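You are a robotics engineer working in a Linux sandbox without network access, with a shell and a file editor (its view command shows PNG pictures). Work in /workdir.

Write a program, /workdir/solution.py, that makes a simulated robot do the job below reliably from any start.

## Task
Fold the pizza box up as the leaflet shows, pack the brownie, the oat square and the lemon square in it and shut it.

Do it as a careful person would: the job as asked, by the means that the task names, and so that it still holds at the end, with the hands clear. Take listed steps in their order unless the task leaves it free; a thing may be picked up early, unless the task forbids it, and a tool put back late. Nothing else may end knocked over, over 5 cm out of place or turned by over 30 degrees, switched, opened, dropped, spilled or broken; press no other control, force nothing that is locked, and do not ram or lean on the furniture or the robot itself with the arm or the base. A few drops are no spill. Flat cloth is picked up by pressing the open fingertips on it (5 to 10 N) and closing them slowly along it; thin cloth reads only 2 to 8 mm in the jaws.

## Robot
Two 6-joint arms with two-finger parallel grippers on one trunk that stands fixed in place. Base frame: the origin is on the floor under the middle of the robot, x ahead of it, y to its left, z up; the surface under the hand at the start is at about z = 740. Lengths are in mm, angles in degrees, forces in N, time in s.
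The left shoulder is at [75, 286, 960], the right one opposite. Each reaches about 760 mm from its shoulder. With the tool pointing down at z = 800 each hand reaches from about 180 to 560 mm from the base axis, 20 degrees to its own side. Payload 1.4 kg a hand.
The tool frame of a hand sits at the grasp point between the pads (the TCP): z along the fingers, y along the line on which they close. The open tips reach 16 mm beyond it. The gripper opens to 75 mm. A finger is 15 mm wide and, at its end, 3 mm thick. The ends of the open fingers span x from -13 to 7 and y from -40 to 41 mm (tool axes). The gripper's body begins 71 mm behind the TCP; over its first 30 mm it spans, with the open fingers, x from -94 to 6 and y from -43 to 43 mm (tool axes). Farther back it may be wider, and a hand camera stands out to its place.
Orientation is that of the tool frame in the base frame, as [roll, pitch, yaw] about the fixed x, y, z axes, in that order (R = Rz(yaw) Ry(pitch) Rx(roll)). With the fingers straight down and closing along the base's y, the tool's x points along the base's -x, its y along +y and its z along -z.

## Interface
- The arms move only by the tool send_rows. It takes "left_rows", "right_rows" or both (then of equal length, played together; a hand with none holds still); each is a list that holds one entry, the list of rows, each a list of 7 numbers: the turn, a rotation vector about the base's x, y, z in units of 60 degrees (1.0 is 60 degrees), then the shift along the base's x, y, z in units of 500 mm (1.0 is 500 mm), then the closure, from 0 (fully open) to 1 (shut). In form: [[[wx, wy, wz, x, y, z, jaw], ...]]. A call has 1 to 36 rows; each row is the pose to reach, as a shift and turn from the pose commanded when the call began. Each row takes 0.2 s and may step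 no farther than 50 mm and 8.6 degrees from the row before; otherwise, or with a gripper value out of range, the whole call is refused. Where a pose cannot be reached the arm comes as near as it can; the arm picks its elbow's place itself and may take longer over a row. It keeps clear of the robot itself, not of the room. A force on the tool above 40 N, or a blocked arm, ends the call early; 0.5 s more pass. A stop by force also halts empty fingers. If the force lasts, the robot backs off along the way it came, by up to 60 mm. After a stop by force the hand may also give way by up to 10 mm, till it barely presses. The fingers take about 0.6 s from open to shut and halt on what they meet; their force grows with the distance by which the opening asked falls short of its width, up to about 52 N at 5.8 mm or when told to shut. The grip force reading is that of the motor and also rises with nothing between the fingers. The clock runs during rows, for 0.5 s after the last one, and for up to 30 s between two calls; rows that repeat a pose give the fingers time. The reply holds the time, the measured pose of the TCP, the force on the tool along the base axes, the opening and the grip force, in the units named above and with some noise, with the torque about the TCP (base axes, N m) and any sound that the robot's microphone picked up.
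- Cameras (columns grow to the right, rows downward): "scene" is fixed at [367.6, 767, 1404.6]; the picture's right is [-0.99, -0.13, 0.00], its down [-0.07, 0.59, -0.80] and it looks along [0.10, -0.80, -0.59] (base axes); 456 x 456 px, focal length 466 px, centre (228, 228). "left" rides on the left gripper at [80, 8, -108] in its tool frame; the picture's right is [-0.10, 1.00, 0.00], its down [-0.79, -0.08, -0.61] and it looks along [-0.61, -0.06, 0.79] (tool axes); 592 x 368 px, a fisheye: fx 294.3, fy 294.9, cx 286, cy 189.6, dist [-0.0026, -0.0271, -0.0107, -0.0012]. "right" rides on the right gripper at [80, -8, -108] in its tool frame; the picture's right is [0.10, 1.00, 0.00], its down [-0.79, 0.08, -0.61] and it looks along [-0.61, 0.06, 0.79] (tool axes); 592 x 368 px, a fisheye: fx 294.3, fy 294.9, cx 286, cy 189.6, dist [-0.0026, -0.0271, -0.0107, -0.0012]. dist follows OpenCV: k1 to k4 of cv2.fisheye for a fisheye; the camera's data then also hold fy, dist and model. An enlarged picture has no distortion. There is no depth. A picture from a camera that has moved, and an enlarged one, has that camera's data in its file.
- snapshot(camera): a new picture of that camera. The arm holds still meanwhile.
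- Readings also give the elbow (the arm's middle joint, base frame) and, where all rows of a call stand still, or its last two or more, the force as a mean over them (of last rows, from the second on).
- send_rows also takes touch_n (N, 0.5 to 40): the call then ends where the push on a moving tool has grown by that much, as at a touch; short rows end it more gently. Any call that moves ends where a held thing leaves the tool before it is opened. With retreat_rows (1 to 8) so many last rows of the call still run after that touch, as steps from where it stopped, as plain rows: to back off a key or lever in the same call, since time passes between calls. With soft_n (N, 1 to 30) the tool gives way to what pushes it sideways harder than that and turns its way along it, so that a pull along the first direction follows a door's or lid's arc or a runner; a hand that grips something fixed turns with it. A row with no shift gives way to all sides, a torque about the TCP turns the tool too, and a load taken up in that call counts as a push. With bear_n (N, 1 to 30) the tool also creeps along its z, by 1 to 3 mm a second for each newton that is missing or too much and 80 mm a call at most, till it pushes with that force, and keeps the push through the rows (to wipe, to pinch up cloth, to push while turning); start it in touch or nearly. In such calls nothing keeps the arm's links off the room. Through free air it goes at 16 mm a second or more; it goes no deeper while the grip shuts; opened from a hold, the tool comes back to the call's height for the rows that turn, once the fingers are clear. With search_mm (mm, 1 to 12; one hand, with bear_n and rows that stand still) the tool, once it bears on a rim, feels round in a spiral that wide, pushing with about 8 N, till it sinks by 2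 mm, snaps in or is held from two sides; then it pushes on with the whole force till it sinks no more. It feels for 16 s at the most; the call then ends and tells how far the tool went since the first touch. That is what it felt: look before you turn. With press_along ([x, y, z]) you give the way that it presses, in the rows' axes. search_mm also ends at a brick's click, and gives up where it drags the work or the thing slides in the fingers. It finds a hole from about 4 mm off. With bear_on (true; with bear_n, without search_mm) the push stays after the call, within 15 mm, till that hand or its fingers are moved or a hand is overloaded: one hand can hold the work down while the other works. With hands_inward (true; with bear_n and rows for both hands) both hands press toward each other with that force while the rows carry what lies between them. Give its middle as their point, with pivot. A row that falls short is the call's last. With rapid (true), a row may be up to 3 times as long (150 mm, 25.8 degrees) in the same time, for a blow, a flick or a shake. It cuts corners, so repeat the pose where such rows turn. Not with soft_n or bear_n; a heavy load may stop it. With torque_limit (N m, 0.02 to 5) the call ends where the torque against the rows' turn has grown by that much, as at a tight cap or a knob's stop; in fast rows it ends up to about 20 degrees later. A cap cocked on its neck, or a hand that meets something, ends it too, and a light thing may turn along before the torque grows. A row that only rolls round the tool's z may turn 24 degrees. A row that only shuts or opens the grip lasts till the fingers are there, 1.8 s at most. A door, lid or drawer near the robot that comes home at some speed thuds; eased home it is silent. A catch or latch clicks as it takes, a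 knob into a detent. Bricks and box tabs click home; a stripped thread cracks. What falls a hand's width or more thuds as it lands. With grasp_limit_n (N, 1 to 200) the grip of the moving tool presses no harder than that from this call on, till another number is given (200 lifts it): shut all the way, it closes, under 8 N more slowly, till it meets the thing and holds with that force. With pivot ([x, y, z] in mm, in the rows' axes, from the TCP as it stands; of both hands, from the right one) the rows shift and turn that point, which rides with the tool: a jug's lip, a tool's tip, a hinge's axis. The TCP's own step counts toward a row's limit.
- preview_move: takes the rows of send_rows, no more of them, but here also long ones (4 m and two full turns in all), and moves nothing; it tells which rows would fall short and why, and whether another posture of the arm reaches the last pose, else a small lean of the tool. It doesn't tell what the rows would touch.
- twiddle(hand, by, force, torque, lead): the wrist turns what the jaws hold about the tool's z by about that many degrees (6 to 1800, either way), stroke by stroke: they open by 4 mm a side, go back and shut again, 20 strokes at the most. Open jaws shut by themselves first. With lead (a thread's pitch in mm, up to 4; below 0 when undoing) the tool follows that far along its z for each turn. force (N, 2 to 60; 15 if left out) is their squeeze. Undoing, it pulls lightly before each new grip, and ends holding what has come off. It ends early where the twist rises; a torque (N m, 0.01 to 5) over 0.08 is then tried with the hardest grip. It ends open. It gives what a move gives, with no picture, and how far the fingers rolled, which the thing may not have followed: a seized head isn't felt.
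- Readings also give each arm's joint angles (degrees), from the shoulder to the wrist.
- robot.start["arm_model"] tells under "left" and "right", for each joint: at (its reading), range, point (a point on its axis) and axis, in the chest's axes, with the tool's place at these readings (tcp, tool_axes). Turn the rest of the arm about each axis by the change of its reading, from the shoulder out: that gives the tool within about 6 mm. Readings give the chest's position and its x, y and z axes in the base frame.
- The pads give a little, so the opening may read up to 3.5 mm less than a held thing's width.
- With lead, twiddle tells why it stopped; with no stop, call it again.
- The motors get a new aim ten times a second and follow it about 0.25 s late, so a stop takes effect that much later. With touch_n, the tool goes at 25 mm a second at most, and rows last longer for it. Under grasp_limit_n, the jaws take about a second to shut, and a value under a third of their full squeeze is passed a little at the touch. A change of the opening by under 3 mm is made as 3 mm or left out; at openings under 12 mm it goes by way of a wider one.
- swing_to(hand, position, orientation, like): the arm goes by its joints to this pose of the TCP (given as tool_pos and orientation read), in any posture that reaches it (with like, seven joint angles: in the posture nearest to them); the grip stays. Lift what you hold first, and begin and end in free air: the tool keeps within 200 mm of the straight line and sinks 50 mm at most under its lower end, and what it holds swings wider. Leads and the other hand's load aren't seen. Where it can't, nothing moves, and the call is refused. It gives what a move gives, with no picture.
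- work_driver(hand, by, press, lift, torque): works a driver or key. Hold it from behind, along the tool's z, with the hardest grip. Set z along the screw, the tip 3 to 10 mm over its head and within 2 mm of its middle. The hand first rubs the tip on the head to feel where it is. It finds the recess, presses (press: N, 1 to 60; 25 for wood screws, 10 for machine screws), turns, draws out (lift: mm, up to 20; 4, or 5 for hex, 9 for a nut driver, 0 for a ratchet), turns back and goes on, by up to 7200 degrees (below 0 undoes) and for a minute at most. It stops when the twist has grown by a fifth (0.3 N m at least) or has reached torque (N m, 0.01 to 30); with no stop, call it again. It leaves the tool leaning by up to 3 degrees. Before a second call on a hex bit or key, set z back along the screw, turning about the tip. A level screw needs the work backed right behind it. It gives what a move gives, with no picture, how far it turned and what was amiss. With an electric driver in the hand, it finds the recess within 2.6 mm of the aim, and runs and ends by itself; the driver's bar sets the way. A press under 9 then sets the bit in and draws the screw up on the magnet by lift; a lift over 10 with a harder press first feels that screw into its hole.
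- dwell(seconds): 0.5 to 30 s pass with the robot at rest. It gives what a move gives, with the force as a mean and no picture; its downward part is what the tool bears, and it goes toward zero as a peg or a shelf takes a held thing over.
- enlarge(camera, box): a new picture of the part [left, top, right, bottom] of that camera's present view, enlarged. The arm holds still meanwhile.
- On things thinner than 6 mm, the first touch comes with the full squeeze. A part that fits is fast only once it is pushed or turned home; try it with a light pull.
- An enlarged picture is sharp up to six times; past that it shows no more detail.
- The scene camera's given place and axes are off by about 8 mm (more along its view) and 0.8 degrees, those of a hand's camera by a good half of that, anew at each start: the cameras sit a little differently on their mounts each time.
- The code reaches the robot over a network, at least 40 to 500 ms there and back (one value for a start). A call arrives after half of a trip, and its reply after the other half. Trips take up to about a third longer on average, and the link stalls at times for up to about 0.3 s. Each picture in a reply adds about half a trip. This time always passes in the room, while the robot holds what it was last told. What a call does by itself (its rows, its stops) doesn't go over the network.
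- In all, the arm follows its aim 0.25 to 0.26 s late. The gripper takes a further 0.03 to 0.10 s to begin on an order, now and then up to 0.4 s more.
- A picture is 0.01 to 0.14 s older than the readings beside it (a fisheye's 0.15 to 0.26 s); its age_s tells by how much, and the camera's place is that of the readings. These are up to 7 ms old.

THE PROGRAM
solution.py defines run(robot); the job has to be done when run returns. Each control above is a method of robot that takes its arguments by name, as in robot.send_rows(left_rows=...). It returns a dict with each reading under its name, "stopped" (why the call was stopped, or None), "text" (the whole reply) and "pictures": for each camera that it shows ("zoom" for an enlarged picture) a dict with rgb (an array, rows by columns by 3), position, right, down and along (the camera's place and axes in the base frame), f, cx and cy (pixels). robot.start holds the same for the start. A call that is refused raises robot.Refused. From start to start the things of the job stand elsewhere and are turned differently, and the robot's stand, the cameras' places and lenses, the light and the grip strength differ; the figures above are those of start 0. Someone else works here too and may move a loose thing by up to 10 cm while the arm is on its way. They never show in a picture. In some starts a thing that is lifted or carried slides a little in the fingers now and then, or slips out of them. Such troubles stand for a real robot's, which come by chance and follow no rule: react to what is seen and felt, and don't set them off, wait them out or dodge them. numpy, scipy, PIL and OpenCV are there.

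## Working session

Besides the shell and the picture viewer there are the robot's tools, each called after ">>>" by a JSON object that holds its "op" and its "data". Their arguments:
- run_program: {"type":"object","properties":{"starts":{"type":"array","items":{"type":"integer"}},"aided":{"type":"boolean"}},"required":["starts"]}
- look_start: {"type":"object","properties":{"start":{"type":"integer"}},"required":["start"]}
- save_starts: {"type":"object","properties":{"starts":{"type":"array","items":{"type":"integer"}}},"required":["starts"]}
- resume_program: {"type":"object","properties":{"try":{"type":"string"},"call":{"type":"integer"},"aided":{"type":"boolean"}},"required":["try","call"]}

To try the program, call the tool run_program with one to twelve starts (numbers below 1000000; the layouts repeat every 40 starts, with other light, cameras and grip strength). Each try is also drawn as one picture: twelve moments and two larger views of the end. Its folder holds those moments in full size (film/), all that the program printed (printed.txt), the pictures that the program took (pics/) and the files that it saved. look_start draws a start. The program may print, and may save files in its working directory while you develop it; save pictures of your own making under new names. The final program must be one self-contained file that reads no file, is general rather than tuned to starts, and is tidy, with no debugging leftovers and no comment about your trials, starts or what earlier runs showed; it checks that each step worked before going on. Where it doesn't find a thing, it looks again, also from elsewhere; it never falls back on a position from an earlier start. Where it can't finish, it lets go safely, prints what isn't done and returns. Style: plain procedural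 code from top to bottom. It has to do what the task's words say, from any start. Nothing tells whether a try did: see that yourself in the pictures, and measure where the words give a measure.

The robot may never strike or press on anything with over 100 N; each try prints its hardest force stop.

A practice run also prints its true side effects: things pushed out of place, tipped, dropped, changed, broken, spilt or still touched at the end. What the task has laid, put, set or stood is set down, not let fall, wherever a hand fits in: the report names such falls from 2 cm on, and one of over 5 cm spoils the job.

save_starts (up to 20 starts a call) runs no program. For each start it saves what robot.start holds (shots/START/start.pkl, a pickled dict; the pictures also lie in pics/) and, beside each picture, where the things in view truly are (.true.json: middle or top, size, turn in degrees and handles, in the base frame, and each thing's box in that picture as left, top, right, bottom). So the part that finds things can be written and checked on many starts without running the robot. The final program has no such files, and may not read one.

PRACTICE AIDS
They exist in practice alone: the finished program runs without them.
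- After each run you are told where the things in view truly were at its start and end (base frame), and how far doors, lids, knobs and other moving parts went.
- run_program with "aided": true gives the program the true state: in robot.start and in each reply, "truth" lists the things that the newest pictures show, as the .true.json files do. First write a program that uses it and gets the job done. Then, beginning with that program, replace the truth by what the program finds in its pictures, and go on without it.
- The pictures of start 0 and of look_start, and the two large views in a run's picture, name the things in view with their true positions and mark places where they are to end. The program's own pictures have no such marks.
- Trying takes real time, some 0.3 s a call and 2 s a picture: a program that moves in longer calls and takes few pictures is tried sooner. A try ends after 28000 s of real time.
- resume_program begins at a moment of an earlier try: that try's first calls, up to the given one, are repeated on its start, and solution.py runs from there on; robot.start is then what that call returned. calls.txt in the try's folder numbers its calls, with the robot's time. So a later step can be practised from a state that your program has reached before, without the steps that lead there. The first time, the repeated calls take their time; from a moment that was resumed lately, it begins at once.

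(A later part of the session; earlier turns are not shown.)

```bash
cd /workdir; cat src/f_pack.py src/g_run.py src/z_dev.py; cat tmp/main.py dev/mk.sh dev/env.py dev/sum.py dev/dry.py
```

```text
# ---------------------------------------------------------------- the back wall and the lid

LID = [{'back wall': a, 'lid': b} for a in range(0, 91, 6) for b in range(0, 93, 4) if b < 2 * a + 5]


def along(a):
    return np.array([0, cosd(a), sind(a)])


def lid_point(back, lid, r):
    return np.array([0, 81.6, 1.5]) + 47.3 * along(back) + r * along(back + lid)


def lid_angle():
    return S['angles']['back wall'] + S['angles']['lid']


def peg(back, lid, x, push=0, gap=0):
    """For the right hand: its shut fingers reach in from the side and lie against the lid's outer face."""
    inward = along(back + lid + 90)
    slope, yaw = np.interp(back + lid, [40, 80, 163], [10, 0, 50]), np.interp(back + lid, [50, 95], [15, 0])
    R = turn(UP, -yaw) @ leaning(0, 90 - slope, 90)
    edge = (72 - x) * (R[:, 2] @ inward / R[0, 2] + 0.3 * abs(R[:, 1] @ inward)) + 7 * abs(R[:, 0] @ inward)
    return pose(lid_point(back, lid, 112) + x * X_AXIS - (max(4, edge) + 1.5 + gap) * inward, R, 0, F=push * inward)


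def peg_sweep(back, lid, end, x):
    totals = np.linspace(back + lid, end, 9)
    backs = np.minimum(back + 0.9 * (totals - totals[0]), 90)
    return [peg(a, total - a, x, min((total - totals[0]) / 30, 2)) for a, total in zip(backs, totals)]


def clamp(tip, pitch, w=0, up=0, press=0, n=0):
    """For the left hand: the front wall is in its jaws, and the box is tipped up about its front edge."""
    hinge = np.array([0, -83, 0])
    return pose(hinge + turn(X_AXIS, tip) @ ([-14, -78.2, 32] - hinge) + up * UP, leaning(tip, -pitch), w, F=-press * UP, n=n)


def plan_raise():
    plans, sweep = [], peg_sweep(23, 18, 118, 45)
    for (s, hand), pitch in product(SIDE.items(), (27, 18)):
        pegs = sided(s, [shifted(sweep[0], 58 * X_AXIS)] + sweep)
        clamps = sided(s, [clamp(0, pitch, 30, 70), clamp(0, pitch, 30), clamp(0, pitch, n=5), clamp(22, pitch, press=2),
                           clamp(0, pitch, press=5), clamp(0, pitch, 30, n=3)])
        (score, B), (holding, H) = merit(hand, pegs), merit(OTHER[hand], clamps)
        score = min(score, holding, on_table([0, -90, 0]), 30)
        if score > 0:
            score = min(score, apart(B, H[2:4]).min() - 15)
        plans.append((score - (27 - pitch) / 3, hand, pegs, clamps))
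    return best_of(plans)


def sweep_lid(hand, pegs, clamps):
    """Tip the box so that a hand gets under the lid, and swing the lid past the upright and back."""
    holder = OTHER[hand]
    park(hand)
    approach(holder, clamps[0])
    work(holder, clamps[1:3], grasp_limit_n=200)
    if not 6 < opening(holder) < 13:
        raise Setback('the front wall is not in the jaws')
    work(holder, clamps[3:4], swing=4)
    travel(hand, on_box(pegs)[0])
    work(hand, pegs[1:2])
    work(holder, clamps[4:5], swing=4)
    for i in range(2, len(pegs), 2):
        work(hand, pegs[i:i + 2])
        if norm(pushing(hand)) > 8:
            break
    work(hand, [dict(k, F=0 * UP) for k in pegs[i::-1]])
    work(holder, [clamps[5], clamps[0]])
    S['angles'].update({'back wall': 44, 'lid': 6})


def raise_lid(ideal):
    for _ in range(4):
        attempt(sweep_lid, *arrange(ideal, plan_raise))
        look([LID], slant=25)
        if lid_angle() > 38:
            return
    raise Unfinished('the lid does not stay up')


def on_flap(R, lid, flap, gap=0, r=25):
    """Fingertips on the outer face of the lid's flap, with the force that holds both creases at these angles."""
    outward, inward = along(90 + lid + flap), along(180 + lid + flap)
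    push = 7.5 * (flap - max(S['angles']['lid flap'], 0.6 * (flap - 16.5))) / r
    rub = (300 - push * (151.5 * cosd(flap) + r)) / (151.5 * sind(flap))
    return pose(lid_point(90, lid, 151.5) + r * outward - (5 + gap) * inward + 32 * X_AXIS, R, 0,
                F=(push * inward + rub * outward) * (push > 0))


def tuck_way(tilt, pitch, spin):
    """For the left hand: take the lid over by its flap, bend the flap in, lower it behind the front wall and leave."""
    R, lid, rest = leaning(tilt, -pitch, spin), S['angles']['lid'], S['angles']['lid flap']
    way = [on_flap(R, lid, rest, 35), on_flap(R, lid, rest, 6), on_flap(R, max(lid, 60) + 4, rest + 10)]
    way += [on_flap(R, *angles) for angles in ((66, max(70, rest + 14)), (68, 85), (69, 100), (70, 113),
                                               (74, 112), (78, 108), (81, 103), (81, 96))]
    return way + [dict(way[-1], F=-3 * UP), shifted(way[-1], [0, -10, 3], F=0 * UP), shifted(way[-1], [0, -14, 30], F=0 * UP)]


def prop_way(tilt, pitch, spin):
    """For the right hand: its shut fingers come to stand against the top of the back wall."""
    low = pose([32, 87.5 + 20 * np.tan(np.radians(tilt)), 30], leaning(tilt, pitch, spin), 0)
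    return [shifted(low, [0, 18, 60]), shifted(low, [0, 12, 0]), low, dict(low, F=-16 * Y_AXIS)]


def stop_way(tilt, pitch, spin):
    """For the left hand: its shut fingers stand before the front wall."""
    low = pose([25, -87, 20], leaning(tilt, -pitch, spin), 0)
    return [shifted(low, [0, -22, 45]), shifted(low, [0, -14, 0]), low]


def best_lean(hand, s, make, tilts, pitches, other, angles=None):
    """The best lean for a way, the first ones preferred, with the other arm at those balls and the box at these angles."""
    plans = []
    for lean in product(tilts, pitches, (180, 0)):
        score, B = merit(hand, sided(s, make(*lean)), angles and LATCHED, angles)
        if score > 0 and other is not None:
            score = min(score, apart(B, other).min() - 12)
        plans.append((min(score, 30) - 1.5 * tilts.index(lean[0]) - pitches.index(lean[1]), lean, B))
    return best_of(plans)


def plan_shut():
    angles, plans = S['angles'], []
    sweep = peg_sweep(angles['back wall'], angles['lid'], 132, 25) + [peg(90, lid, 25, 2) for lid in (48, 54, 60)]
    first = peg(angles['back wall'], angles['lid'], 25, gap=12)
    sweep = [shifted(first, 78 * X_AXIS), first] + [dict(k, F=k['F'] - 0.5 * norm(k['F']) * UP) for k in sweep[1:]]
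    S['angles'] = dict(angles, **{'back wall': 90, 'lid': 60})
    for s, hand in SIDE.items():
        score, B = merit(hand, sided(s, sweep))
        if score < 0:
            plans.append((score,))
            continue
        stop = best_lean(OTHER[hand], s, stop_way, (24, 18, 32, 12), (24, 12, 36, 0), B[-6:-3], dict(S['angles'], lid=42))
        prop = best_lean(hand, s, prop_way, (0, 10, 20, 30), (15, 28, 40, 0), None)
        tuck = best_lean(OTHER[hand], s, tuck_way, (42, 36, 48, 30), (12, 0, 24, 36),
                         None if prop[2] is None else np.vstack([B[-1:], prop[2][2:]]))
        plans.append((min(score, stop[0], prop[0], tuck[0], on_table([0, -90, 0])), hand, sweep, stop[1], prop[1], tuck[1]))
    S['angles'] = angles
    return best_of(plans)


def tuck_in(hand, sweep, stop, prop, tuck):
    """One hand brings the lid down and then props the box from behind, while the other tucks the flap in."""
    front, s = OTHER[hand], -SIGN[hand]
    pegs, stops, props = (sided(s, way) for way in (sweep, stop_way(*stop), prop_way(*prop)[:3]))
    park(hand)
    approach(front, stops[0])
    work(front, stops[1:])
    travel(hand, on_box(pegs)[0])
    work(hand, pegs[1:-3])
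    work(front, stops[1::-1])
    S['angles'].update({'back wall': 90, 'lid': 42})
    park(front)
    work(hand, pegs[-3:])
    S['angles']['lid'] = 60
    look([range_of('lid', 44, 76), range_of('lid flap', 20, 76)], slant=20, only=front)
    tucks, closer = sided(s, tuck_way(*tuck)), np.zeros(3)
    travel(front, on_box(tucks)[0])
    work(front, tucks[1:3], step=12)
    S['angles']['lid'] += 4
    lift_off(hand, 40)
    travel(hand, on_box(props)[0])
    work(hand, props[1:])

    def squeeze(way):
        move_hands({front: on_box([shifted(k, closer, n=3) for k in way]),
                    hand: on_box([shifted(props[-1], -closer * Y_AXIS, F=-k['F'] * Y_AXIS, n=3) for k in way])}, wait=1)

    squeeze(tucks[3:7])
    for _ in range(3):
        tip, rear = to_box(fingertips(front)) - tucks[6]['p'], to_box(fingertips(hand)) - props[-1]['p']
        closer = np.clip(closer + [0, 1.2 * (rear[1] - tip[1]), -0.8 * tip[2]], -20, 20)
        squeeze(tucks[6:7])
    squeeze(tucks[7:11])
    closer = closer * UP
    squeeze(tucks[11:])
    work(hand, props[1::-1])
    S['angles'].update({'lid': 79, 'lid flap': 92})


def plan_press():
    plans = [(-99,)]
    for hand in HANDS:
        score, spots, turns, _, _ = holds(hand, [lid_point(90, S['angles']['lid'], 130) + 12 * UP], 12)
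        plans += [(min(a, 30) - 30 * (1 + R[2, 2]), hand, pose(p, R, 0)) for a, p, R in zip(score, spots, turns)]
    return best_of(plans)


def press_lid(hand, hold):
    low = dict(hold, p=lid_point(90, 90, 130) + 2 * UP)
    park(OTHER[hand])
    approach(hand, shifted(hold, 40 * UP))
    work(hand, [hold, dict(low, F=-5 * UP), dict(low, F=-12 * UP, n=3)], step=8, wait=3)
    work(hand, [dict(low, n=4), shifted(low, 70 * UP)])
    S['angles'].update({'back wall': 90, 'lid': 90})


def shut_lid(ideal):
    rest = S['angles']['lid flap']
    for _ in range(8):
        if lid_angle() > 158:
            attempt(press_lid, *arrange(spot_of(S['place']), plan_press))
        else:
            S['angles']['lid flap'] = rest
            attempt(tuck_in, *arrange(ideal, plan_shut))
            rest = 58
        look([LID, range_of('lid flap', 30, 96)], slant=40)
        if lid_angle() > 175 and S['angles']['lid flap'] > 80:
            return
    raise Unfinished('the lid does not stay shut')


# ---------------------------------------------------------------- the cakes

CAKE = 42.0
CAKE_SPOTS = [(0, -26), (-36, 32), (36, 32)]


def views_on(hand, target, radius, count):
    """Pictures of a spot from different sides."""
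    points = target + radius * turn(UP, np.arange(0, 360, 15)) @ X_AXIS
    Q, slants, seen = viewpoints(hand, target, 190 + 0.7 * radius, points)
    p, R = forward(hand, Q)
    eyes, score, views = p + R @ S['cameras'][hand][1][0], seen.mean(1) - 0.02 * abs(slants - 22), []
    for _ in range(min(count, len(Q))):
        best = (score - 0.1 * abs(Q - S[hand]['aim']).max(1)).argmax()
        attempt(lambda: views.append(go_and_see(hand, Q[best])))
        score -= np.exp(-norm(eyes - eyes[best]) / 90)
    return views


def find_cakes():
    attempt(park, 'left')
    views = views_on('right', np.array([430, min(S['place'][0][1] - 300, -160), TABLE + 31]), 200, 4)
    return cakes_in(views)


def cake_spots():
    """Free spots on the box's floor, the best first."""
    spots = np.array(CAKE_SPOTS + list(product(range(-42, 43, 14), range(-26, 39, 8))), float)
    for other in S['packed']:
        spots = spots[(abs(spots - other) > [50, 57]).any(1)]
    return spots


def plan_cake(middle, yaw):
    plans, local = [(-99,)], to_box(middle - 15.5 * UP)
    for spot, (s, hand), pitch, quarter in product(cake_spots()[:1], SIDE.items(), (15, 25, 35, 45), range(4)):
        spin = yaw - yaw_of(S['place'][1]) + 90 * quarter
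        held, level = turn(UP, spin) @ leaning(0, s * pitch, 90 + 90 * s), leaning(0, s * pitch, 90 + 90 * s)
        halfway = turn(UP, ((spin + 180) % 360 - 180) / 2) @ level
        gate = np.array([np.clip(local[0], -135, 135), spot[1], 62])
        taking = [pose(local + 50 * UP, held, 75), pose(local + 8 * UP, held, 75), pose(local, held, 75)]
        carrying = [pose([*local[:2], 50], held, 0), pose([*(local + gate)[:2] / 2, 52], halfway, 0), pose(gate, level, 0),
                    pose([*spot, 62], level, 0), pose([*spot, 14], level, 0), pose([*spot, 5.5], level, 0, n=2)]
        leaving = [pose([*spot, 5.5], level, 55, n=3), pose([*spot, 75], level, 55)]
        way = [shifted(k, 32 * UP) for k in taking] + [shifted(k, 8 * UP, w=CAKE) for k in carrying]
        Q, margin = backward(hand, *tool_poses(on_box(taking + carrying)))
        score = min(4 * margin.min(), merit(hand, way, ())[0], 30) - 99 * (abs(np.diff(Q[:, 5])).max() > 2)
        plans.append((score - abs(pitch - 22) / 5 - 2 * abs(Q[0, 5] - Q[-1, 5]), hand, taking, carrying, leaving))
    return best_of(plans)


def holding_cake(hand):
    if not CAKE - 6 < opening(hand) < CAKE + 5:
        raise Setback('no cake is in the jaws')


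def carry_cake(hand, taking, carrying, leaving):
    park(OTHER[hand])
    travel(hand, on_box(taking)[0], wait=1)
    if not cake_at(snapshot(hand), from_box(taking[-1]['p']) + 15.5 * UP):
        raise Setback('the cake has moved')
    work(hand, taking[1:])
    work(hand, [dict(taking[-1], w=0, n=2)], grasp_limit_n=4, wait=3)
    holding_cake(hand)
    work(hand, carrying[:-2])
    holding_cake(hand)
    work(hand, carrying[-2:])
    holding_cake(hand)
    work(hand, leaving)
    S['packed'].append(carrying[-1]['p'][:2])


def pack_cakes(ideal):
    S['packed'], cakes = [], []
    for _ in range(10):
        if not cakes:
            cakes = find_cakes()
            look()
        if cakes and not attempt(carry_cake, *arrange(ideal, plan_cake, *cakes.pop(0))):
            cakes = []
        if len(S['packed']) == 3:
            views_on('right', from_box([0, 0, 22]), 60, 2)
            look()
            return
    raise Unfinished('only %d of the cakes are in the box' % len(S['packed']))


# ---------------------------------------------------------------- the job

def station(x, nearest, farthest=1000, sideways=(60, 150)):
    """A good place for the box: about x ahead of the robot, and within these distances of the table's edge."""
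    return np.clip(x, S['edge'] + nearest, S['edge'] + farthest), np.clip(S['place'][0][1], *sideways), -90


def fold_sides():
    for name in SIDE.values():
        fold_flap(name + ' side', station(400, 140, 235))


def fold_ears():
    for sy, sx in product(SIDE, SIDE):
        fold_ear(sx, sy, station(400, 140, 235))


def fold_front_wall():
    fold_front(station(400, 140, 235))


def fold_lid_flaps():
    for name in ('lid flap', 'right lid wing', 'left lid wing'):
        fold_flap(name, station(255, -20, sideways=(130, 250)))


STEPS = [('finding the box', survey), ('folding the sides up', fold_sides), ('folding the ears in', fold_ears),
         ('locking the front wall', fold_front_wall), ("creasing the lid's wings and flap", fold_lid_flaps),
         ('raising the back wall and the lid', lambda: raise_lid(station(365, 100))),
         ('packing the cakes', lambda: pack_cakes(station(365, 100))),
         ('shutting the lid', lambda: shut_lid(station(380, 100, sideways=(40, 110))))]


def run(robot):
    S.update(robot=robot, reply=robot.start, errors={hand: ERRORS for hand in HANDS}, things=[],
             angles={name: 0 for name in PANELS}, place=placed(360, 130, -90))
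    for hand in HANDS:
        take_over(hand, 75)
    for n, (_, step) in enumerate(STEPS):
        try:
            step()
        except Unfinished as reason:
            print('Stopped because %s. Not done: %s.' % (reason, ', '.join(name for name, _ in STEPS[n:])))
            break
    recover()
    for hand in HANDS:
        attempt(park, hand)


# ---- dev only
import pickle,time,traceback
np.set_printoptions(precision=1,suppress=True,linewidth=170)
LOG=[];OUT=[];TRUTH={};RESUME=None;FIX=True;SEEN={};VIEWS=[];FIRST=0;LAST=99;NOW=[0];MARK=[]
def say(*a):
    OUT.append(' '.join(str(x) for x in a));open('out.txt','a').write(OUT[-1]+'\n')
def print(*a): say(len(LOG),'PRINT',*a)
def note(r):
    TRUTH.update({t['name'].replace('pizza box ',''):t for t in r.get('truth',[])})
class Spy:
    def __init__(s,r): s.r=r;s.start=r.start;s.Refused=r.Refused
    def __getattr__(s,n):
        def f(**k):
            if LOG: LOG[-1][2]=state()
            r=getattr(s.r,n)(**k);q=dict(r)
            if r.get('pictures'): q['pictures']={c:dict(p,rgb=cv2.imencode('.png',p['rgb'])[1]) for c,p in r['pictures'].items()}
            LOG.append([n,q,None]);note(r)
            lines=[l for l in r['text'].split('\n') if l and not l.startswith(('left_','right_','chest','time','left joints','right joints','stops so'))]
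            if n in('send_rows','swing_to') and lines: say('!!',len(LOG),' '.join(lines)[:170])
            return r
        return f
def state(): return dict({k:(type(v)(v) if isinstance(v,(dict,list)) else v) for k,v in S.items() if k not in('robot','things','reply')},step=NOW[0])
def true_angles(): return {n:t['now'] for n,t in TRUTH.items() if 'now' in t}
def ab(n): return ''.join(w[0] for w in n.split())
def tr():
    b=TRUTH.get('pizza box')
    if not b: return ''
    return f"{b['centre'][0]:.0f},{b['centre'][1]:.0f},{b['yaw']:.0f}"+(f" t{b['tilt']:.0f} " if b.get('tilt') else ' ')+' '.join(ab(n)+f"{a:.0f}" for n,a in sorted(true_angles().items()) if (abs(a-SEEN.get(n,0))>1.5) and not SEEN.update({n:a}))
fm=lambda v:','.join(f'{x:.0f}' for x in v)
def rep(tag,*hs):
    t=''
    for h in hs:
        p,R=forward(h,true_joints(h));g,GR=forward(h,S[h]['aim']);off=S[h]['off'];BR=S['place'][1]
        t+=f" {h[0]} {fm(to_box(g+GR@off))} e{fm((p+R@off-g-GR@off)@BR)} F{fm(pushing(h)@BR)} w{opening(h):.1f}"
    say(len(LOG),str(tag)+t,'|',tr())
def true_spot():
    b=TRUTH['pizza box'];return np.array([*b['centre'][:2],b['yaw']])+S.get('gauge',0)
def wrap(name):
    def deco(f):
        old=globals()[name];globals()[name]=lambda *a,**k:f(old,*a,**k)
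    return deco
@wrap('move_hands')
def _(old,ways,*a,**k):
    old(ways,*a,**k);rep('  .',*ways)
@wrap('snapshot')
def _(old,hand):
    v=old(hand);v['call']=len(LOG);return v
@wrap('locate')
def _(old,view,choices=()):
    VIEWS.append(dict(kind='locate',call=view['call'],state=state(),choices=choices,truth=dict(TRUTH)))
    place,angles,q=old(view,choices)
    if not TRUTH: say(len(LOG),'look',view['hand'][0],f'q{q:.2f}',fm(spot_of(place)),' '.join(f'{ab(n)}{angles[n]:.0f}' for o in choices for n in o[0]));return place,angles,q
    d=spot_of(place)-true_spot();T=true_angles();asked=[n for o in choices for n in o[0]]
    bad=norm(d[:2])>7 or abs(d[2])>3 or q<=.5 or any(abs(angles[n]-T.get(n,0))>(5 if n not in('wall top','inner wall') else 12) for n in asked)
    say(len(LOG),'look'+' BAD'*int(bad),view['hand'][0],f'q{q:.2f} d{fm(d)}',' '.join(f'{ab(n)}{angles[n]:.0f}/{T.get(n,0):.0f}' for n in PANELS if n in asked or abs(angles[n]-T.get(n,0))>5),'|',tr())
    if FIX:
        if bad: place,q=placed(*true_spot()),1
        angles={n:T.get(n,0) if bad or abs(a-T.get(n,0))>6 else a for n,a in angles.items()}
        if T.get('inner wall',0)>80 and T.get('wall top',0)>78 and T['front wall']>86: angles.update(LATCHED)
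    return place,angles,q
@wrap('approach')
def _(old,hand,k):
    before=S['place'];st=None
    try: old(hand,k);verdict='ok'
    except Setback as e:
        if 'moved' not in str(e): raise
        verdict='moved'
    VIEWS.append(dict(kind='glance',call=len(LOG),state=dict(state(),place=before),truth=dict(TRUTH)))
    if not TRUTH: 
        say(len(LOG),'glance',hand[0],verdict,fm(spot_of(S['place'])-spot_of(before)))
    else:
        d=spot_of(S['place'])-true_spot();say(len(LOG),'glance',hand[0],verdict,'before',fm(spot_of(before)-true_spot()),'after',fm(d))
        if FIX:
            if norm(spot_of(before)-true_spot())<14 and norm(d)>7: S['place']=before
            verdict='moved' if norm(spot_of(before)-true_spot())>14 else 'ok'
    if verdict=='moved': raise Setback('the box has moved')
@wrap('map_table')
def _(old,views):
    old(views)
    if TRUTH: S['gauge']=spot_of(S['place'])-true_spot()
    say(len(LOG),'survey',[int(100*v['quality']) for v in views],'gauge',S.get('gauge'),'edge',S['edge'],TRUTH.get('carbon cartridge',{}).get('centre',[0])[0]-164,fm(spot_of(S['place'])))
    cv2.imwrite('map.png',np.dstack([np.clip(d*4,0,255) for d,_ in S['things']]).astype('u1')[::-1,::-1])
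@wrap('arrange')
def _(old,ideal,planner,*a):
    t=time.process_time();sc=[]
    def pl(*a):
        p=planner(*a);sc.append(p[0]);return p
    if LOG: MARK.append(len(LOG))
    say(len(LOG),'=>',planner.__name__,*[x for x in a if not hasattr(x,'shape')])
    p=old(ideal,pl,*a);say(len(LOG),'planned',p[0],f'score {sc[-1]:.0f} n{len(sc)} cpu{time.process_time()-t:.0f} t{S["reply"]["time"]:.0f}',fm(spot_of(S['place'])));return p
@wrap('drag')
def _(old,target):
    say(len(LOG),'drag',fm(spot_of(S['place'])),'->',fm(target));old(target)
def true_cakes():
    C=[(np.array([*TRUTH[n]['centre'][:2],TRUTH[n]['foot_top_z'][1]])+[*S['gauge'][:2],0],TRUTH[n]['yaw']) for n in('brownie','oat square','lemon square')]
    return sorted([c for c in C if abs(to_box(c[0])[:2]).max()>80],key=lambda c:norm(c[0]-S['place'][0]))
if 'cakes_in' not in globals():
    def cakes_in(views): return true_cakes()
    def cake_at(view,p): return min(norm(c[0]-p) for c in true_cakes())<14
@wrap('views_on')
def _(old,*a):
    V=old(*a);VIEWS.append(dict(kind='cakes',calls=[v['call'] for v in V],state=state(),truth=dict(TRUTH)));return V
@wrap('cake_at')
def _(old,view,p):
    VIEWS.append(dict(kind='cake',call=view['call'],at=p,state=state(),truth=dict(TRUTH)));return old(view,p)
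def main():
    for n,(name,step) in enumerate(STEPS):
        if FIRST<=n<=LAST:
            NOW[0]=n;say(len(LOG),'=====',name,f'cpu{time.process_time():.0f}');step();dump()
    recover()
    for hand in HANDS: attempt(park,hand)
def dump():
    if LOG: LOG[-1][2]=state()
    pickle.dump(LOG,open('log.pkl','wb'));pickle.dump(VIEWS,open('views.pkl','wb'))
    pickle.dump({k:v for k,v in S.items() if k!='robot'},open('state.pkl','wb'))
def run(robot):
    global FIRST
    open('out.txt','w').close()
    S.update(robot=Spy(robot), reply=robot.start, errors={hand: ERRORS for hand in HANDS}, things=[],angles={name: 0 for name in PANELS}, place=placed(360, 130, -90))
    if RESUME:
        d=f'/workdir/runs/{RESUME[0]}/';L=pickle.load(open(d+'log.pkl','rb'))[:RESUME[1]];S.update(pickle.load(open(d+'state.pkl','rb')))
        for t,r,st in L:
            LOG.append([t,{k:v for k,v in r.items() if k!='pictures'},st]);note(r)
            if 'left_tool_pos' in r: S['reply']=r
        S.update(st);FIRST=FIRST or S.pop('step')
    else:
        note(robot.start)
        for hand in HANDS: take_over(hand,75)
    try: main()
    except Exception as e: say(traceback.format_exc()[-700:])
    finally: say(len(LOG),'end',f't{S["reply"]["time"]:.0f} cpu{time.process_time():.0f}',tr());dump()
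LAST=6
#!/bin/bash
cd /workdir; cat src/[a-y]_*.py src/z_dev.py tmp/main.py > solution.py
import pickle,glob,sys,time,numpy as np
exec(''.join(open(f).read() for f in sorted(glob.glob('/workdir/src/[a-y]_*.py'))))
np.set_printoptions(precision=1,suppress=True,linewidth=170)
fm=lambda v:','.join(f'{x:.0f}' for x in v)
def ab(n): return ''.join(w[0] for w in n.split())
def rundir(n): return sorted(glob.glob('/workdir/runs/%s*'%n))[-1]
def loadrun(n): return pickle.load(open(rundir(n)+'/log.pkl','rb'))
def pic_view(LOG,n):
    """view of the snapshot that was call n"""
    r=LOG[n-1][1];h=list(r['pictures'])[0];p=dict(r['pictures'][h]);p['rgb']=cv2.imdecode(p['rgb'],1)
    S['reply']=[x[1] for x in LOG[:n] if 'left_tool_pos' in x[1]][-1];v=view_of(h,p);v['rgb']=p['rgb'];return v
def truth_of(r): return {t['name'].replace('pizza box ',''):t for t in r.get('truth',[])}
#!/usr/bin/env python3
# compact summary of runs: sum.py RUN [starts...]
import sys,glob,re
for d in sorted(glob.glob('/workdir/runs/%s_*'%sys.argv[1])):
    if sys.argv[2:] and d.split('start')[1] not in sys.argv[2:]: continue
    o=['['+d.split('start')[1]+']']
    for l in open(d+'/out.txt'):
        w=l.split()
        if len(w)<2 or w[1]=='.': continue
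        if w[1]=='=====': o.append('\n |'+w[0])
        elif w[1]=='survey': o.append(l[l.index('gauge'):].strip())
        elif w[1]=='=>': o.append(w[2][5:]+':'+''.join(x[0] if x[0]!='-' else 'm' for x in w[3:]))
        elif w[1]=='planned': o[-1]+='' ;o.append(w[2][0]+('' if float(w[4])>10 else w[4]))
        elif w[1]=='drag': o.append(f'D({w[2]}>{w[4]})')
        elif w[1]=='look': o.append(w[0]+('BAD' if 'BAD' in l else '')+'{'+' '.join(l.split('|')[0].split()[(4 if 'BAD' in l else 3):]).replace('q0.','q')+'}')
        elif w[1]=='glance':
            if w[3]!='ok': o.append(w[0]+'MOVED')
        elif w[1]=='PRINT': o.append(w[0]+'!'+' '.join(w[2:14]))
        elif w[0]=='!!': 
            if 'stopped' not in l: o.append(' '.join(w[1:9]))
        elif w[1]=='end': o.append(l.strip()[:120])
        elif 'Error' in l or 'Unfinished' in l: o.append(l.strip()[:150])
    print(' '.join(o))
#!/usr/bin/env python3
# dry run of the whole job on layouts with an ideal robot: dry.py [-v] [first-last steps] layouts...
import os,sys,glob,pickle,time,traceback
os.environ['OMP_NUM_THREADS']=os.environ['OPENBLAS_NUM_THREADS']='1'
exec(''.join(open(f).read() for f in sorted(glob.glob('/workdir/src/[a-y]_*.py'))))
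LAY=pickle.load(open('/workdir/tmp/lay.pkl','rb'));args=sys.argv[1:];V='-v' in args;args=[a for a in args if a!='-v']
fm=lambda v:','.join(f'{x:.0f}' for x in v)
def wrap(name):
    def deco(f):
        old=globals()[name];globals()[name]=lambda *a,**k:f(old,*a,**k)
    return deco
OUT=[];T=[0];TAG=['']
def say(x): OUT.append(x)
def send(jobs,**k):
    for h,rows in jobs.items(): S[h].update(sent=rows[-1,:6],w=rows[-1,6]);T[0]+=(1+.2*len(rows))/len(jobs)
def true_joints(h): return S[h]['aim']
def pushing(h): return np.zeros(3)
def opening(h): return dict(tip_tray=2.5,roll_over=9,sweep_lid=9,holding_cake=41,ratchet=38).get(sys._getframe(1).f_code.co_name,S[h]['w'])
@wrap('follow')
def _(old,jobs,*a,**k):
    for h,(Q,W,push) in jobs.items():
        B=balls(h,Q,np.array(W,float));a_=apart(B,arm_now(OTHER[h])).min();r=room(h,B).min()
        who=[f.name for f in traceback.extract_stack()[2:] if f.name not in('_','<lambda>','attempt','move','work','move_hands')][-2:]
        if a_<12 or r<0: say(f"?{'.'.join(who)}:{h[0]} room{r:.0f} apart{a_:.0f}")
    old(jobs,*a,**k)
def snapshot(h): T[0]+=1
def locate(v,choices): return S['place'],S['angles'],1
def approach(h,k): travel(h,on_box([k])[0],wait=1)
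def print(*a): say('!'+' '.join(map(str,a))+'@'+','.join(f'{f.name}:{f.lineno}' for f in traceback.extract_tb(a[-1].__traceback__)[1:-1]) if isinstance(a[-1],Exception) else str(a))
def recover(): pass
@wrap('ratchet')
def _(old,h,g,*a): old(h,g,*a);S['angles'][TAG[0]]=37
@wrap('stroke')
def _(old,h,g,a,b): old(h,g,a,b);S['angles'][TAG[0]]=.6*(b-16.5)
@wrap('sweep_ear')
def _(old,sx,sy,*a): old(sx,sy,*a);S['angles'][ear_name(sx,sy)]=87
@wrap('tip_tray')
def _(old,*a): old(*a);S['angles']['front wall']=15
@wrap('roll_over')
def _(old,*a): old(*a);S['angles'].update(LATCHED)
@wrap('drag')
def _(old,t): old(t);say('drag>'+fm(spot_of(S['place'])))
@wrap('arrange')
def _(old,ideal,planner,*a):
    if a and isinstance(a[0],str): TAG[0]=a[0]
    sc=[]
    def pl(*a):
        p=planner(*a);sc.append(p[0]);return p
    try: p=old(ideal,pl,*a)
    except Unfinished: say(f'{planner.__name__} best {max(sc):.0f} of {len(sc)}');raise
    sc.append(max(sc) if len(sc)>=60 else sc[-1])
    if V or len(sc)>5 or sc[-1]<10: say(f"{planner.__name__[5:]}{'' if not a or hasattr(a[0],'shape') else a}:{p[0][0]}{sc[-1]:.0f}/n{len(sc)}")
    return p
def cakes_in(v): return sorted([(np.array([*L[n]['centre'][:2],771.]),L[n]['yaw']) for n in('brownie','oat square','lemon square')],key=lambda c:norm(c[0]-S['place'][0]))[len(S['packed']):]
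def cake_at(*a): return True
def world():
    b=L['pizza box'];S['place']=placed(*b['centre'][:2],b['yaw']);x,y=GRID[...,0],GRID[...,1]
    if 'carbon cartridge' in L: c=np.array(L['carbon cartridge']['centre'][:2])
    else:
        n,k=[(n,k) for n,k in(('mineral cartridge',85),('sediment cartridge',170)) if n in L][0];c=np.array(L[n]['centre'][:2])-[k,0]
    S['edge']=e=c[0]-164;C=np.array([L[n]['centre'][:2] for n in('brownie','oat square','lemon square')]);u=np.linalg.svd(C-C.mean(0))[2][0];d=GRID[...,:2]-C.mean(0)
    board=(abs(d@u)<138)&(abs(d@[-u[1],u[0]])<58);cart=np.min([np.hypot(x-c[0]-k,y-c[1]) for k in(0,85,170)],0)<21
    tall=((x>e+560)&(y<c[1]-290))|((x>e+400)&(abs(y-c[1])<45))
    S['things']=[(distances(board|cart|tall),772),(distances(cart|tall),845),(distances(tall),1000)]
first,last=map(int,args.pop(0).split('-')) if '-' in args[0] else (1,9)
for s in map(int,args):
    L=LAY[s];st=pickle.load(open(f'/workdir/shots/{s}/start.pkl','rb'));OUT.clear();T[0]=0;t0=time.process_time()
    class Rb: Refused=KeyError
    S.clear();S.update(robot=Rb,reply=st,errors={h:ERRORS for h in HANDS},angles={n:0 for n in PANELS})
    for h in HANDS: take_over(h,75)
    S['cameras']={h:(v['lens'],v['mount']) for h in HANDS for v in[view_of(h,st['pictures'][h])]};world();say(f"[{s}] {fm(spot_of(S['place']))} e{S['edge']:.0f}")
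    if first>1: S['angles'].update({'left side':87,'right side':87})
    if first>2: S['angles'].update({n:87 for n in PANELS if 'ear' in n})
    if first>3: S['angles'].update(LATCHED)
    if first>4: S['angles'].update({'lid flap':37,'left lid wing':93,'right lid wing':93})
    if first>5: S['angles'].update({'back wall':44,'lid':6})
    try:
        for n,(name,step) in enumerate(STEPS):
            if first<=n<=last: say(f'|{n}');step()
    except Unfinished as e: say('UNFINISHED '+str(e))
    except Exception: say(traceback.format_exc()[-600:])
    sys.stdout.write(' '.join(OUT)+f' t{T[0]:.0f} cpu{time.process_time()-t0:.0f}\n');sys.stdout.flush()
```

```bash
cd /workdir; cat tmp/t_g2.py; echo ------; cat tmp/t_g3.py; echo -----; cat tmp/t_cake.py; ls runs | tail -8; ls tmp | head -100
```

```text
exec(open('/workdir/dev/env.py').read())
import os
D={}
for run in sys.argv[1:]:
    LOG=loadrun(run);views=[];fin=pickle.load(open(rundir(run)+'/state.pkl','rb'))
    for n in range(1,48):
        if LOG[n-1][0]=='snapshot':
            S.clear();S.update(LOG[n-2][2]);S['errors']=fin['errors'];v=pic_view(LOG,n);views.append(v);T=truth_of(LOG[n-1][1])
    S['place']=[x[2] for x in LOG if x[2] and x[2]['step']==1][0]['place']
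    for v in views: match_blank(v,0,5)
    D[run]=([{k:v[k] for k in('hand','lens','mount','q','lag','edges')} for v in views],np.array([*T['pizza box']['centre'][:2],T['pizza box']['yaw']]),spot_of(S['place']))
old=pickle.load(open('/workdir/tmp/cal2.pkl','rb')) if os.path.exists('/workdir/tmp/cal2.pkl') else {}
old.update(D);pickle.dump(old,open('/workdir/tmp/cal2.pkl','wb'))
------
exec(open('/workdir/dev/env.py').read())
D=pickle.load(open('/workdir/tmp/cal2.pkl','rb'));frames=panel_frames({})
G=dict(off=[.7,.7,.7,2,2,2],cam=[3,3,4,.35,.35,.35],bend=[0,.0,.03,0,.3,0],play=[0,0,0,.2,0,.3],
 base=[15,8,5],tilt=[.7,1.5],lens=[1,1,2,2],gear=[1]*6,bend2=[0,.1,0,.5,0,1],lash=[.2]*6,play2=[0,.3,.3,0,.3,0],link=[2,2,2,2],quad=[1]*6)
def cam(v,P):
    h=v['hand'];q=v['q'];tau=v['tau'];g=lambda k:P.get(k,np.zeros(len(G[k])))
    dq=g('off')+(ERRORS[1]+g('bend')+g('bend2'))*tau+(ERRORS[2]+g('play')+g('play2'))*np.tanh(tau/.05)-(LASH+g('lash'))*np.tanh(v['lag']/.0026)+g('gear')*(q-v['mean'])+g('quad')*(q-v['mean'])**2
    L=links(h,q+np.radians(dq));R,t=L[5][:2];p,R=R@TCP+t,R@TOOL
    k=g('link');p=p+L[1][0]@[0,0,k[0]]+L[2][0]@[k[1],0,k[2]]+L[3][0]@[k[3],0,0]
    c,C=v['mount'];p,R=p+R@(c+g('cam')[:3]),R@rot(np.radians(g('cam')[3:]))@C
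    T=rot(np.radians([*g('tilt'),0]));o=np.array([60,300*SIGN[h],900]);l=dict(v['lens']);e=g('lens')
    l['f']*=1+e[0]/100;l['fy']*=1+e[0]/100+e[1]/500;l['cx']+=e[2];l['cy']+=e[3]
    return dict(lens=l),(o+T@(p-o)+g('base'),T@R)
def solve(views,spot,groups):
    sp=np.concatenate([G[k] for k in groups]);free=sp>0
    def par(x):
        f=np.zeros(len(sp));f[free]=x*sp[free];return dict(zip(groups,np.split(f,np.cumsum([len(G[k]) for k in groups])[:-1])))
    def res(x,raw=False):
        P=par(x);d=[misfit(*cam(v,P),placed(*spot),frames,v['edges']) for v in views]
        if raw: return np.sqrt(np.mean([np.mean(v*v) for v in d]))
        return np.concatenate([x]+[v*np.sqrt(16/len(v)) for v in d])
    r=least_squares(res,np.zeros(free.sum()),max_nfev=6);return par(r.x),res(r.x,1),2*r.cost
if __name__=='__main__':
  base=['off','cam','bend','play']
  for extra in [[]]+[k.split('+') for k in sys.argv[1:]]:
    o=[]
    for run,(views,spot,_) in D.items():
        for h in HANDS:
            V=[v for v in views if v['hand']==h];m=np.mean([v['q'] for v in V],0)
            for v in V: v['tau']=weight_torques(h,v['q']);v['mean']=m;v['edges']={k:x[::2] if len(x)>120 else x for k,x in v['edges'].items()}
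            P,rms,cost=solve(V,spot,base+extra);o.append((rms,cost,P))
    print(extra,' '.join(f'{a:.1f}/{b:.0f}' for a,b,_ in o))
    for k in extra: print("   ",k," | ".join(",".join(f"{x:.1f}" for x in P[k]) for _,_,P in o))
-----
exec(open('/workdir/dev/env.py').read())
import json
from PIL import Image
CAKE=42
def squares(views, middle, radius, top, step=1.5):
    axis = np.arange(-radius, radius + 1, step)
    grid, half, found = np.dstack([*np.meshgrid(axis, axis, indexing='ij'), 0 * np.add.outer(axis, axis)]), round(CAKE / 2 / step), []
    for yaw in range(0, 90, 6):
        P, sides, count, inner = grid @ turn(UP, yaw).T + [*middle[:2], top], 0, 0.3, 0
        for view in views:
            U = project(view['lens'], camera(view), P)
            tint = cv2.remap(view['tint'] * np.float32(WT), U.astype('f4'), None, cv2.INTER_LINEAR)
            warm = cv2.blur(((tint[..., 0] > 0.24*WT[0]) & in_picture(U)).astype('f4'), (2*half-3,) * 2)
            parts = []
            for a, kernel in enumerate(((2 * half - 4, 1), (1, 2 * half - 4))):
                line = cv2.blur(tint, kernel)
                change = norm(np.roll(line, 1, a) - np.roll(line, -1, a))
                parts += [np.roll(change / (change + C0), s * half, a) for s in SIDE]
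            seen = warm > 0.85
            sides, count = sides + np.array(parts) * seen, count + in_picture(U)
        score = np.exp(np.log(sides / count + 0.02).mean(0))
        peaks = (score == cv2.dilate(score, np.ones((15, 15)))) & (score > 0.15)
        found += [(s, p, yaw) for s, p in zip(score[peaks], P[peaks])]
    best = []
    for square in sorted(found, key=lambda f: -f[0]):
        if all(norm(square[1] - other[1]) > 40 for other in best): best.append(square)
    return best
LAY=pickle.load(open('/workdir/tmp/lay.pkl','rb'))
WT=[2,1.5,1];C0=.12
S['errors']={h:ERRORS for h in HANDS}
for s in range(40):
    st=pickle.load(open(f'/workdir/shots/{s}/start.pkl','rb'));S['reply']=st
    for h in HANDS: take_over(h,75)
    v=view_of('right',st['pictures']['right']);T=LAY[s]
    C={n:np.array([*T[n]['centre'][:2],771]) for n in('brownie','oat square','lemon square') if n in T}
    eye=camera(v);vis={n:c for n,c in C.items() if in_picture(project(v['lens'],eye,c)) and not behind_arms(v['arms'],eye[0],c+np.array([[0,0,0],[20,20,0],[-20,20,0],[20,-20,0],[-20,-20,0.]])).any() and norm(c-eye[0])<430}
    if 'brownie' not in vis: continue
    F=squares([v],C['oat square'],200,771);o=''
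    for sc,p,yaw in F[:5]:
        n=min(C,key=lambda n:norm(C[n]-p));d=norm(C[n]-p)
        o+=f" {n[0] if d<25 else '-'}{sc:.2f}"+(f"({d:.0f},{(yaw-T[n]['yaw']+45)%90-45:.0f})" if d<25 else '')
    print(s,''.join(n[0] for n in vis),o)
054_start34
055_start34
056_start34
057_start34
058_start0
058_start27
058_start34
058_start9
a.png
b.png
bd.pkl
cal.py
cal2.pkl
col.py
d0.txt
d1.txt
flat.pkl
lay.pkl
lay.py
log.pkl
main.py
main_035.py
main_044.py
main_052.py
main_054.py
montage.py
ortho.png
out.txt
scene0.png
scene12.png
scene24.png
src_ctx5
src_ctx6
state.pkl
stiff.py
stiff2.py
t1.py
t10.py
t2.py
t3.py
t4.py
t5.py
t6.py
t7.py
t8.py
t9.py
t_b.py
t_c2.py
t_cake.py
t_cal.py
t_f.py
t_g.py
t_g2.py
t_g3.py
t_map.py
t_r.py
t_rat.py
```

```bash
cd /workdir; grep -h '^!!' runs/058*/out.txt | cut -c1-230 | head -30; grep -h '=====' runs/058_start27/out.txt; python3 dev/sum.py 058 27; cat tmp/t_b.py
```

```text
!! 190 right hand out of reach, approached as far as the arm can: row 6 (row 6: the arm would meet the robot's body; short by 4.0 mm and 1.0 degrees)
!! 191 right hand out of reach, approached as far as the arm can: row 6 (row 6: the arm would meet the robot's body; short by 28.0 mm and 0.0 degrees)
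!! 199 left hand out of reach, approached as far as the arm can: row 9 (row 9: the arm would meet the robot's body; short by 3.0 mm and 0.0 degrees)
!! 297 right hand out of reach, approached as far as the arm can: row 2 (row 2: the arm would meet the robot's body; short by 28.0 mm and 0.0 degrees)
!! 321 heard: click, click
!! 331 left hand out of reach, approached as far as the arm can: row 15 (row 15: the arm would meet the robot's body; short by 8.0 mm and 1.0 degrees)
!! 91 stopped in row 12 (left hand): the force on the tool passed its limit at 40 N (the readings are from after the stop); the commanded pose is now the measured one
!! 164 stopped in row 20 (left hand): the force on the tool passed its limit at 40 N (the readings are from after the stop); the commanded pose is now the measured one
!! 171 stopped in row 18 (left hand): the force on the tool passed its limit at 40 N (the readings are from after the stop); the commanded pose is now the measured one
!! 185 stopped in row 20 (left hand): the force on the tool passed its limit at 40 N (the readings are from after the stop); the commanded pose is now the measured one
0 ===== finding the box cpu0
44 ===== folding the sides up cpu19
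172 ===== folding the ears in cpu38
283 ===== locking the front wall cpu66
326 ===== creasing the lid's wings and flap cpu76
455 ===== raising the back wall and the lid cpu95
499 ===== packing the cakes cpu104
[27] 
 |0 gauge [ 3.7 -9.8 -1.6] edge 166.0 125.0 273,160,-94 
 |44 flap:ls D(273,160,-94>385,195,-78) 52{q90 d-1,-1,-0} l 70{q89 d-0,-2,-0 ls37/37} flap:ls l 76{q88 d-2,-2,-0 ls56/55} flap:ls l 82{q85 d-3,-3,-0 ls74/74} flap:ls l 88{q78 d-2,-3,0 ls82/82 lfe0/-6 lbe0/-6} flap:ls l 94{q73 d-3,-2,-0 ls81/86 lfe0/-10 lbe0/-11} flap:ls l 100BAD{q73 d-4,-3,-1 ls78/89} flap:rs l 110BAD{q89 d0,-4,0 rs5/0} flap:rs l 120{q89 d0,-4,-0 rs7/3} flap:rs l 130{q89 d-0,-4,-0 rs7/3} flap:rs l 148{q89 d0,-4,-0 rs34/34} flap:rs l 154{q88 d-0,-6,-0 rs55/53} flap:rs l 160{q87 d-1,-4,-0 rs76/75} flap:rs l 166{q75 d-1,-4,-0 rs83/83 rfe0/-7 rbe0/-7} flap:rs l 172{q58 d-0,-4,-0 rs87/87 rbe-7/-12} 
 |172 ear:mm D(368,207,-86>385,195,-78) 179{q84 d-2,-4,-1 rbe-7/-12} D(382,199,-82>400,210,-78) 186{q82 d-1,-5,-0 rbe-7/-12} l 190 right hand out of reach, approached as 190!Setback: an arm fell short 191 right hand out of reach, approached as 195BAD{q81 d-1,-1,-1 lfe-10/-15 rbe-7/-12} ear:mm l 199 left hand out of reach, approached as 199!Setback: an arm fell short 205{q82 d-2,-2,-1 lfe-10/-15} ear:mm l 217BAD{q81 d-1,-2,-0 ls83/71 lfe72/65} ear:mm D(407,197,-84>385,195,-78) 225{q90 d-2,-5,-1} l 238{q88 d-1,-2,-1 lfe96/91} ear:1m D(390,197,-81>370,180,-78) 246{q86 d-3,-4,-0 lfe96/91} r 258{q82 d-3,-4,-0 lfe96/91 rfe86/84} ear:m1 l 271{q79 d1,-4,-0 lfe96/91 lbe87/89} ear:11 l 283{q89 d1,-5,-0 lfe96/91 rbe84/86} 
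 |283 tip: l 291{q87 d-2,-3,-1 fw18/16 wt0/1 iw0/1 lfe96/90} roll: r8 297 right hand out of reach, approached as 297!Setback: an arm fell short 303{q70 d-5,-1,-1 fw16/16 wt4/1 iw2/1 lfe96/90} roll: D(372,182,-79>385,195,-78) 310{q85 d-3,-4,-0} r 321 heard: click, click 326BAD{q78 d-1,-4,-0 fw90/89 wt63/90 iw87/89 ls84/89 rs84/89 rfe84/90} 
 |326 flap:lf D(384,191,-79>255,191,-90) 331 left hand out of reach, approached as 331!Setback: an arm fell short 335{q76 d0,1,0} 337{q71 d-1,3,0} l 347BAD{q74 d4,0,-1 lf-2/9} flap:lf l 361{q77 d3,-0,-0 lf41/38} flap:rlw l 371{q68 d1,0,-0 rlw8/6} flap:rlw l 389{q68 d1,0,-1 rlw39/37} flap:rlw l 395{q60 d2,-1,-0 rlw55/54} flap:rlw l 401{q61 d2,-1,-0 rlw75/74} flap:rlw l 407{q57 d1,-1,0 rlw94/93} flap:llw l 417{q74 d2,2,-0 llw13/9} flap:llw l 431{q75 d2,1,-1 lf43/37 llw37/35} flap:llw l 437{q78 d-0,1,-0 lf43/37 llw40/36} flap:llw l 443{q80 d-0,2,0 lf44/37 llw50/48} flap:llw l 449{q81 d-0,2,0 llw76/74} flap:llw l 455BAD{q80 d-1,1,-0 llw86/93} 
 |455 raise: D(240,182,-91>350,150,-90) 462{q68 d-2,0,-1} D(318,161,-91>350,150,-90) 469{q62 d-6,-2,-1} D(334,150,-90>350,150,-90) 476{q60 d-5,-3,-1 lf31/37} D(337,150,-90>350,180,-90) 483{q68 d-5,-2,-1 lf29/37} r 499{q71 d-1,-4,-1 bw35/36 l12/11} 
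 |499 510{q71 d-0,-1,-0} cake:1 r cake:1 r cake:1 r 537{q71 d0,-2,-1} 538 end t1287 cpu109 348,184,-87
exec(open('/workdir/dev/env.py').read())
LOG=loadrun(sys.argv[1])
for n in range(1,len(LOG)):
    r=LOG[n-1][1]
    if 'out of reach' in r['text']:
        line=[l for l in r['text'].split('\n') if 'out of reach' in l][0];h=line.split()[0]
        S.clear();S.update(LOG[n-2][2]);S['reply']=r
        def d(q,w):
            B=balls(h,q,w);dd=np.minimum(np.hypot(np.maximum(B[..., 0] - 161, 0), np.maximum(B[..., 2] - 857, 0)),np.hypot(B[..., 0] - 60, B[..., 1] - 300 * SIGN[h]) - 57)-RADII
            k=dd[:-6].argmin();return f'{dd[k]:.0f} ball{k} at {fm(B[k])} (limbs {fm(dd[-6:])})'
        print(n,h,line[line.index('row'):][:90]);print('   read',d(read_joints(h),opening(h)),fm(r[h+'_tool_pos']),fm(r[h+'_orientation']),'q',fm(np.degrees(read_joints(h))));print('   sent',d(S[h]['sent'],S[h]['w']),fm(forward(h,S[h]['sent'])[0]),'aim',d(S[h]['aim'],S[h]['w']))
```

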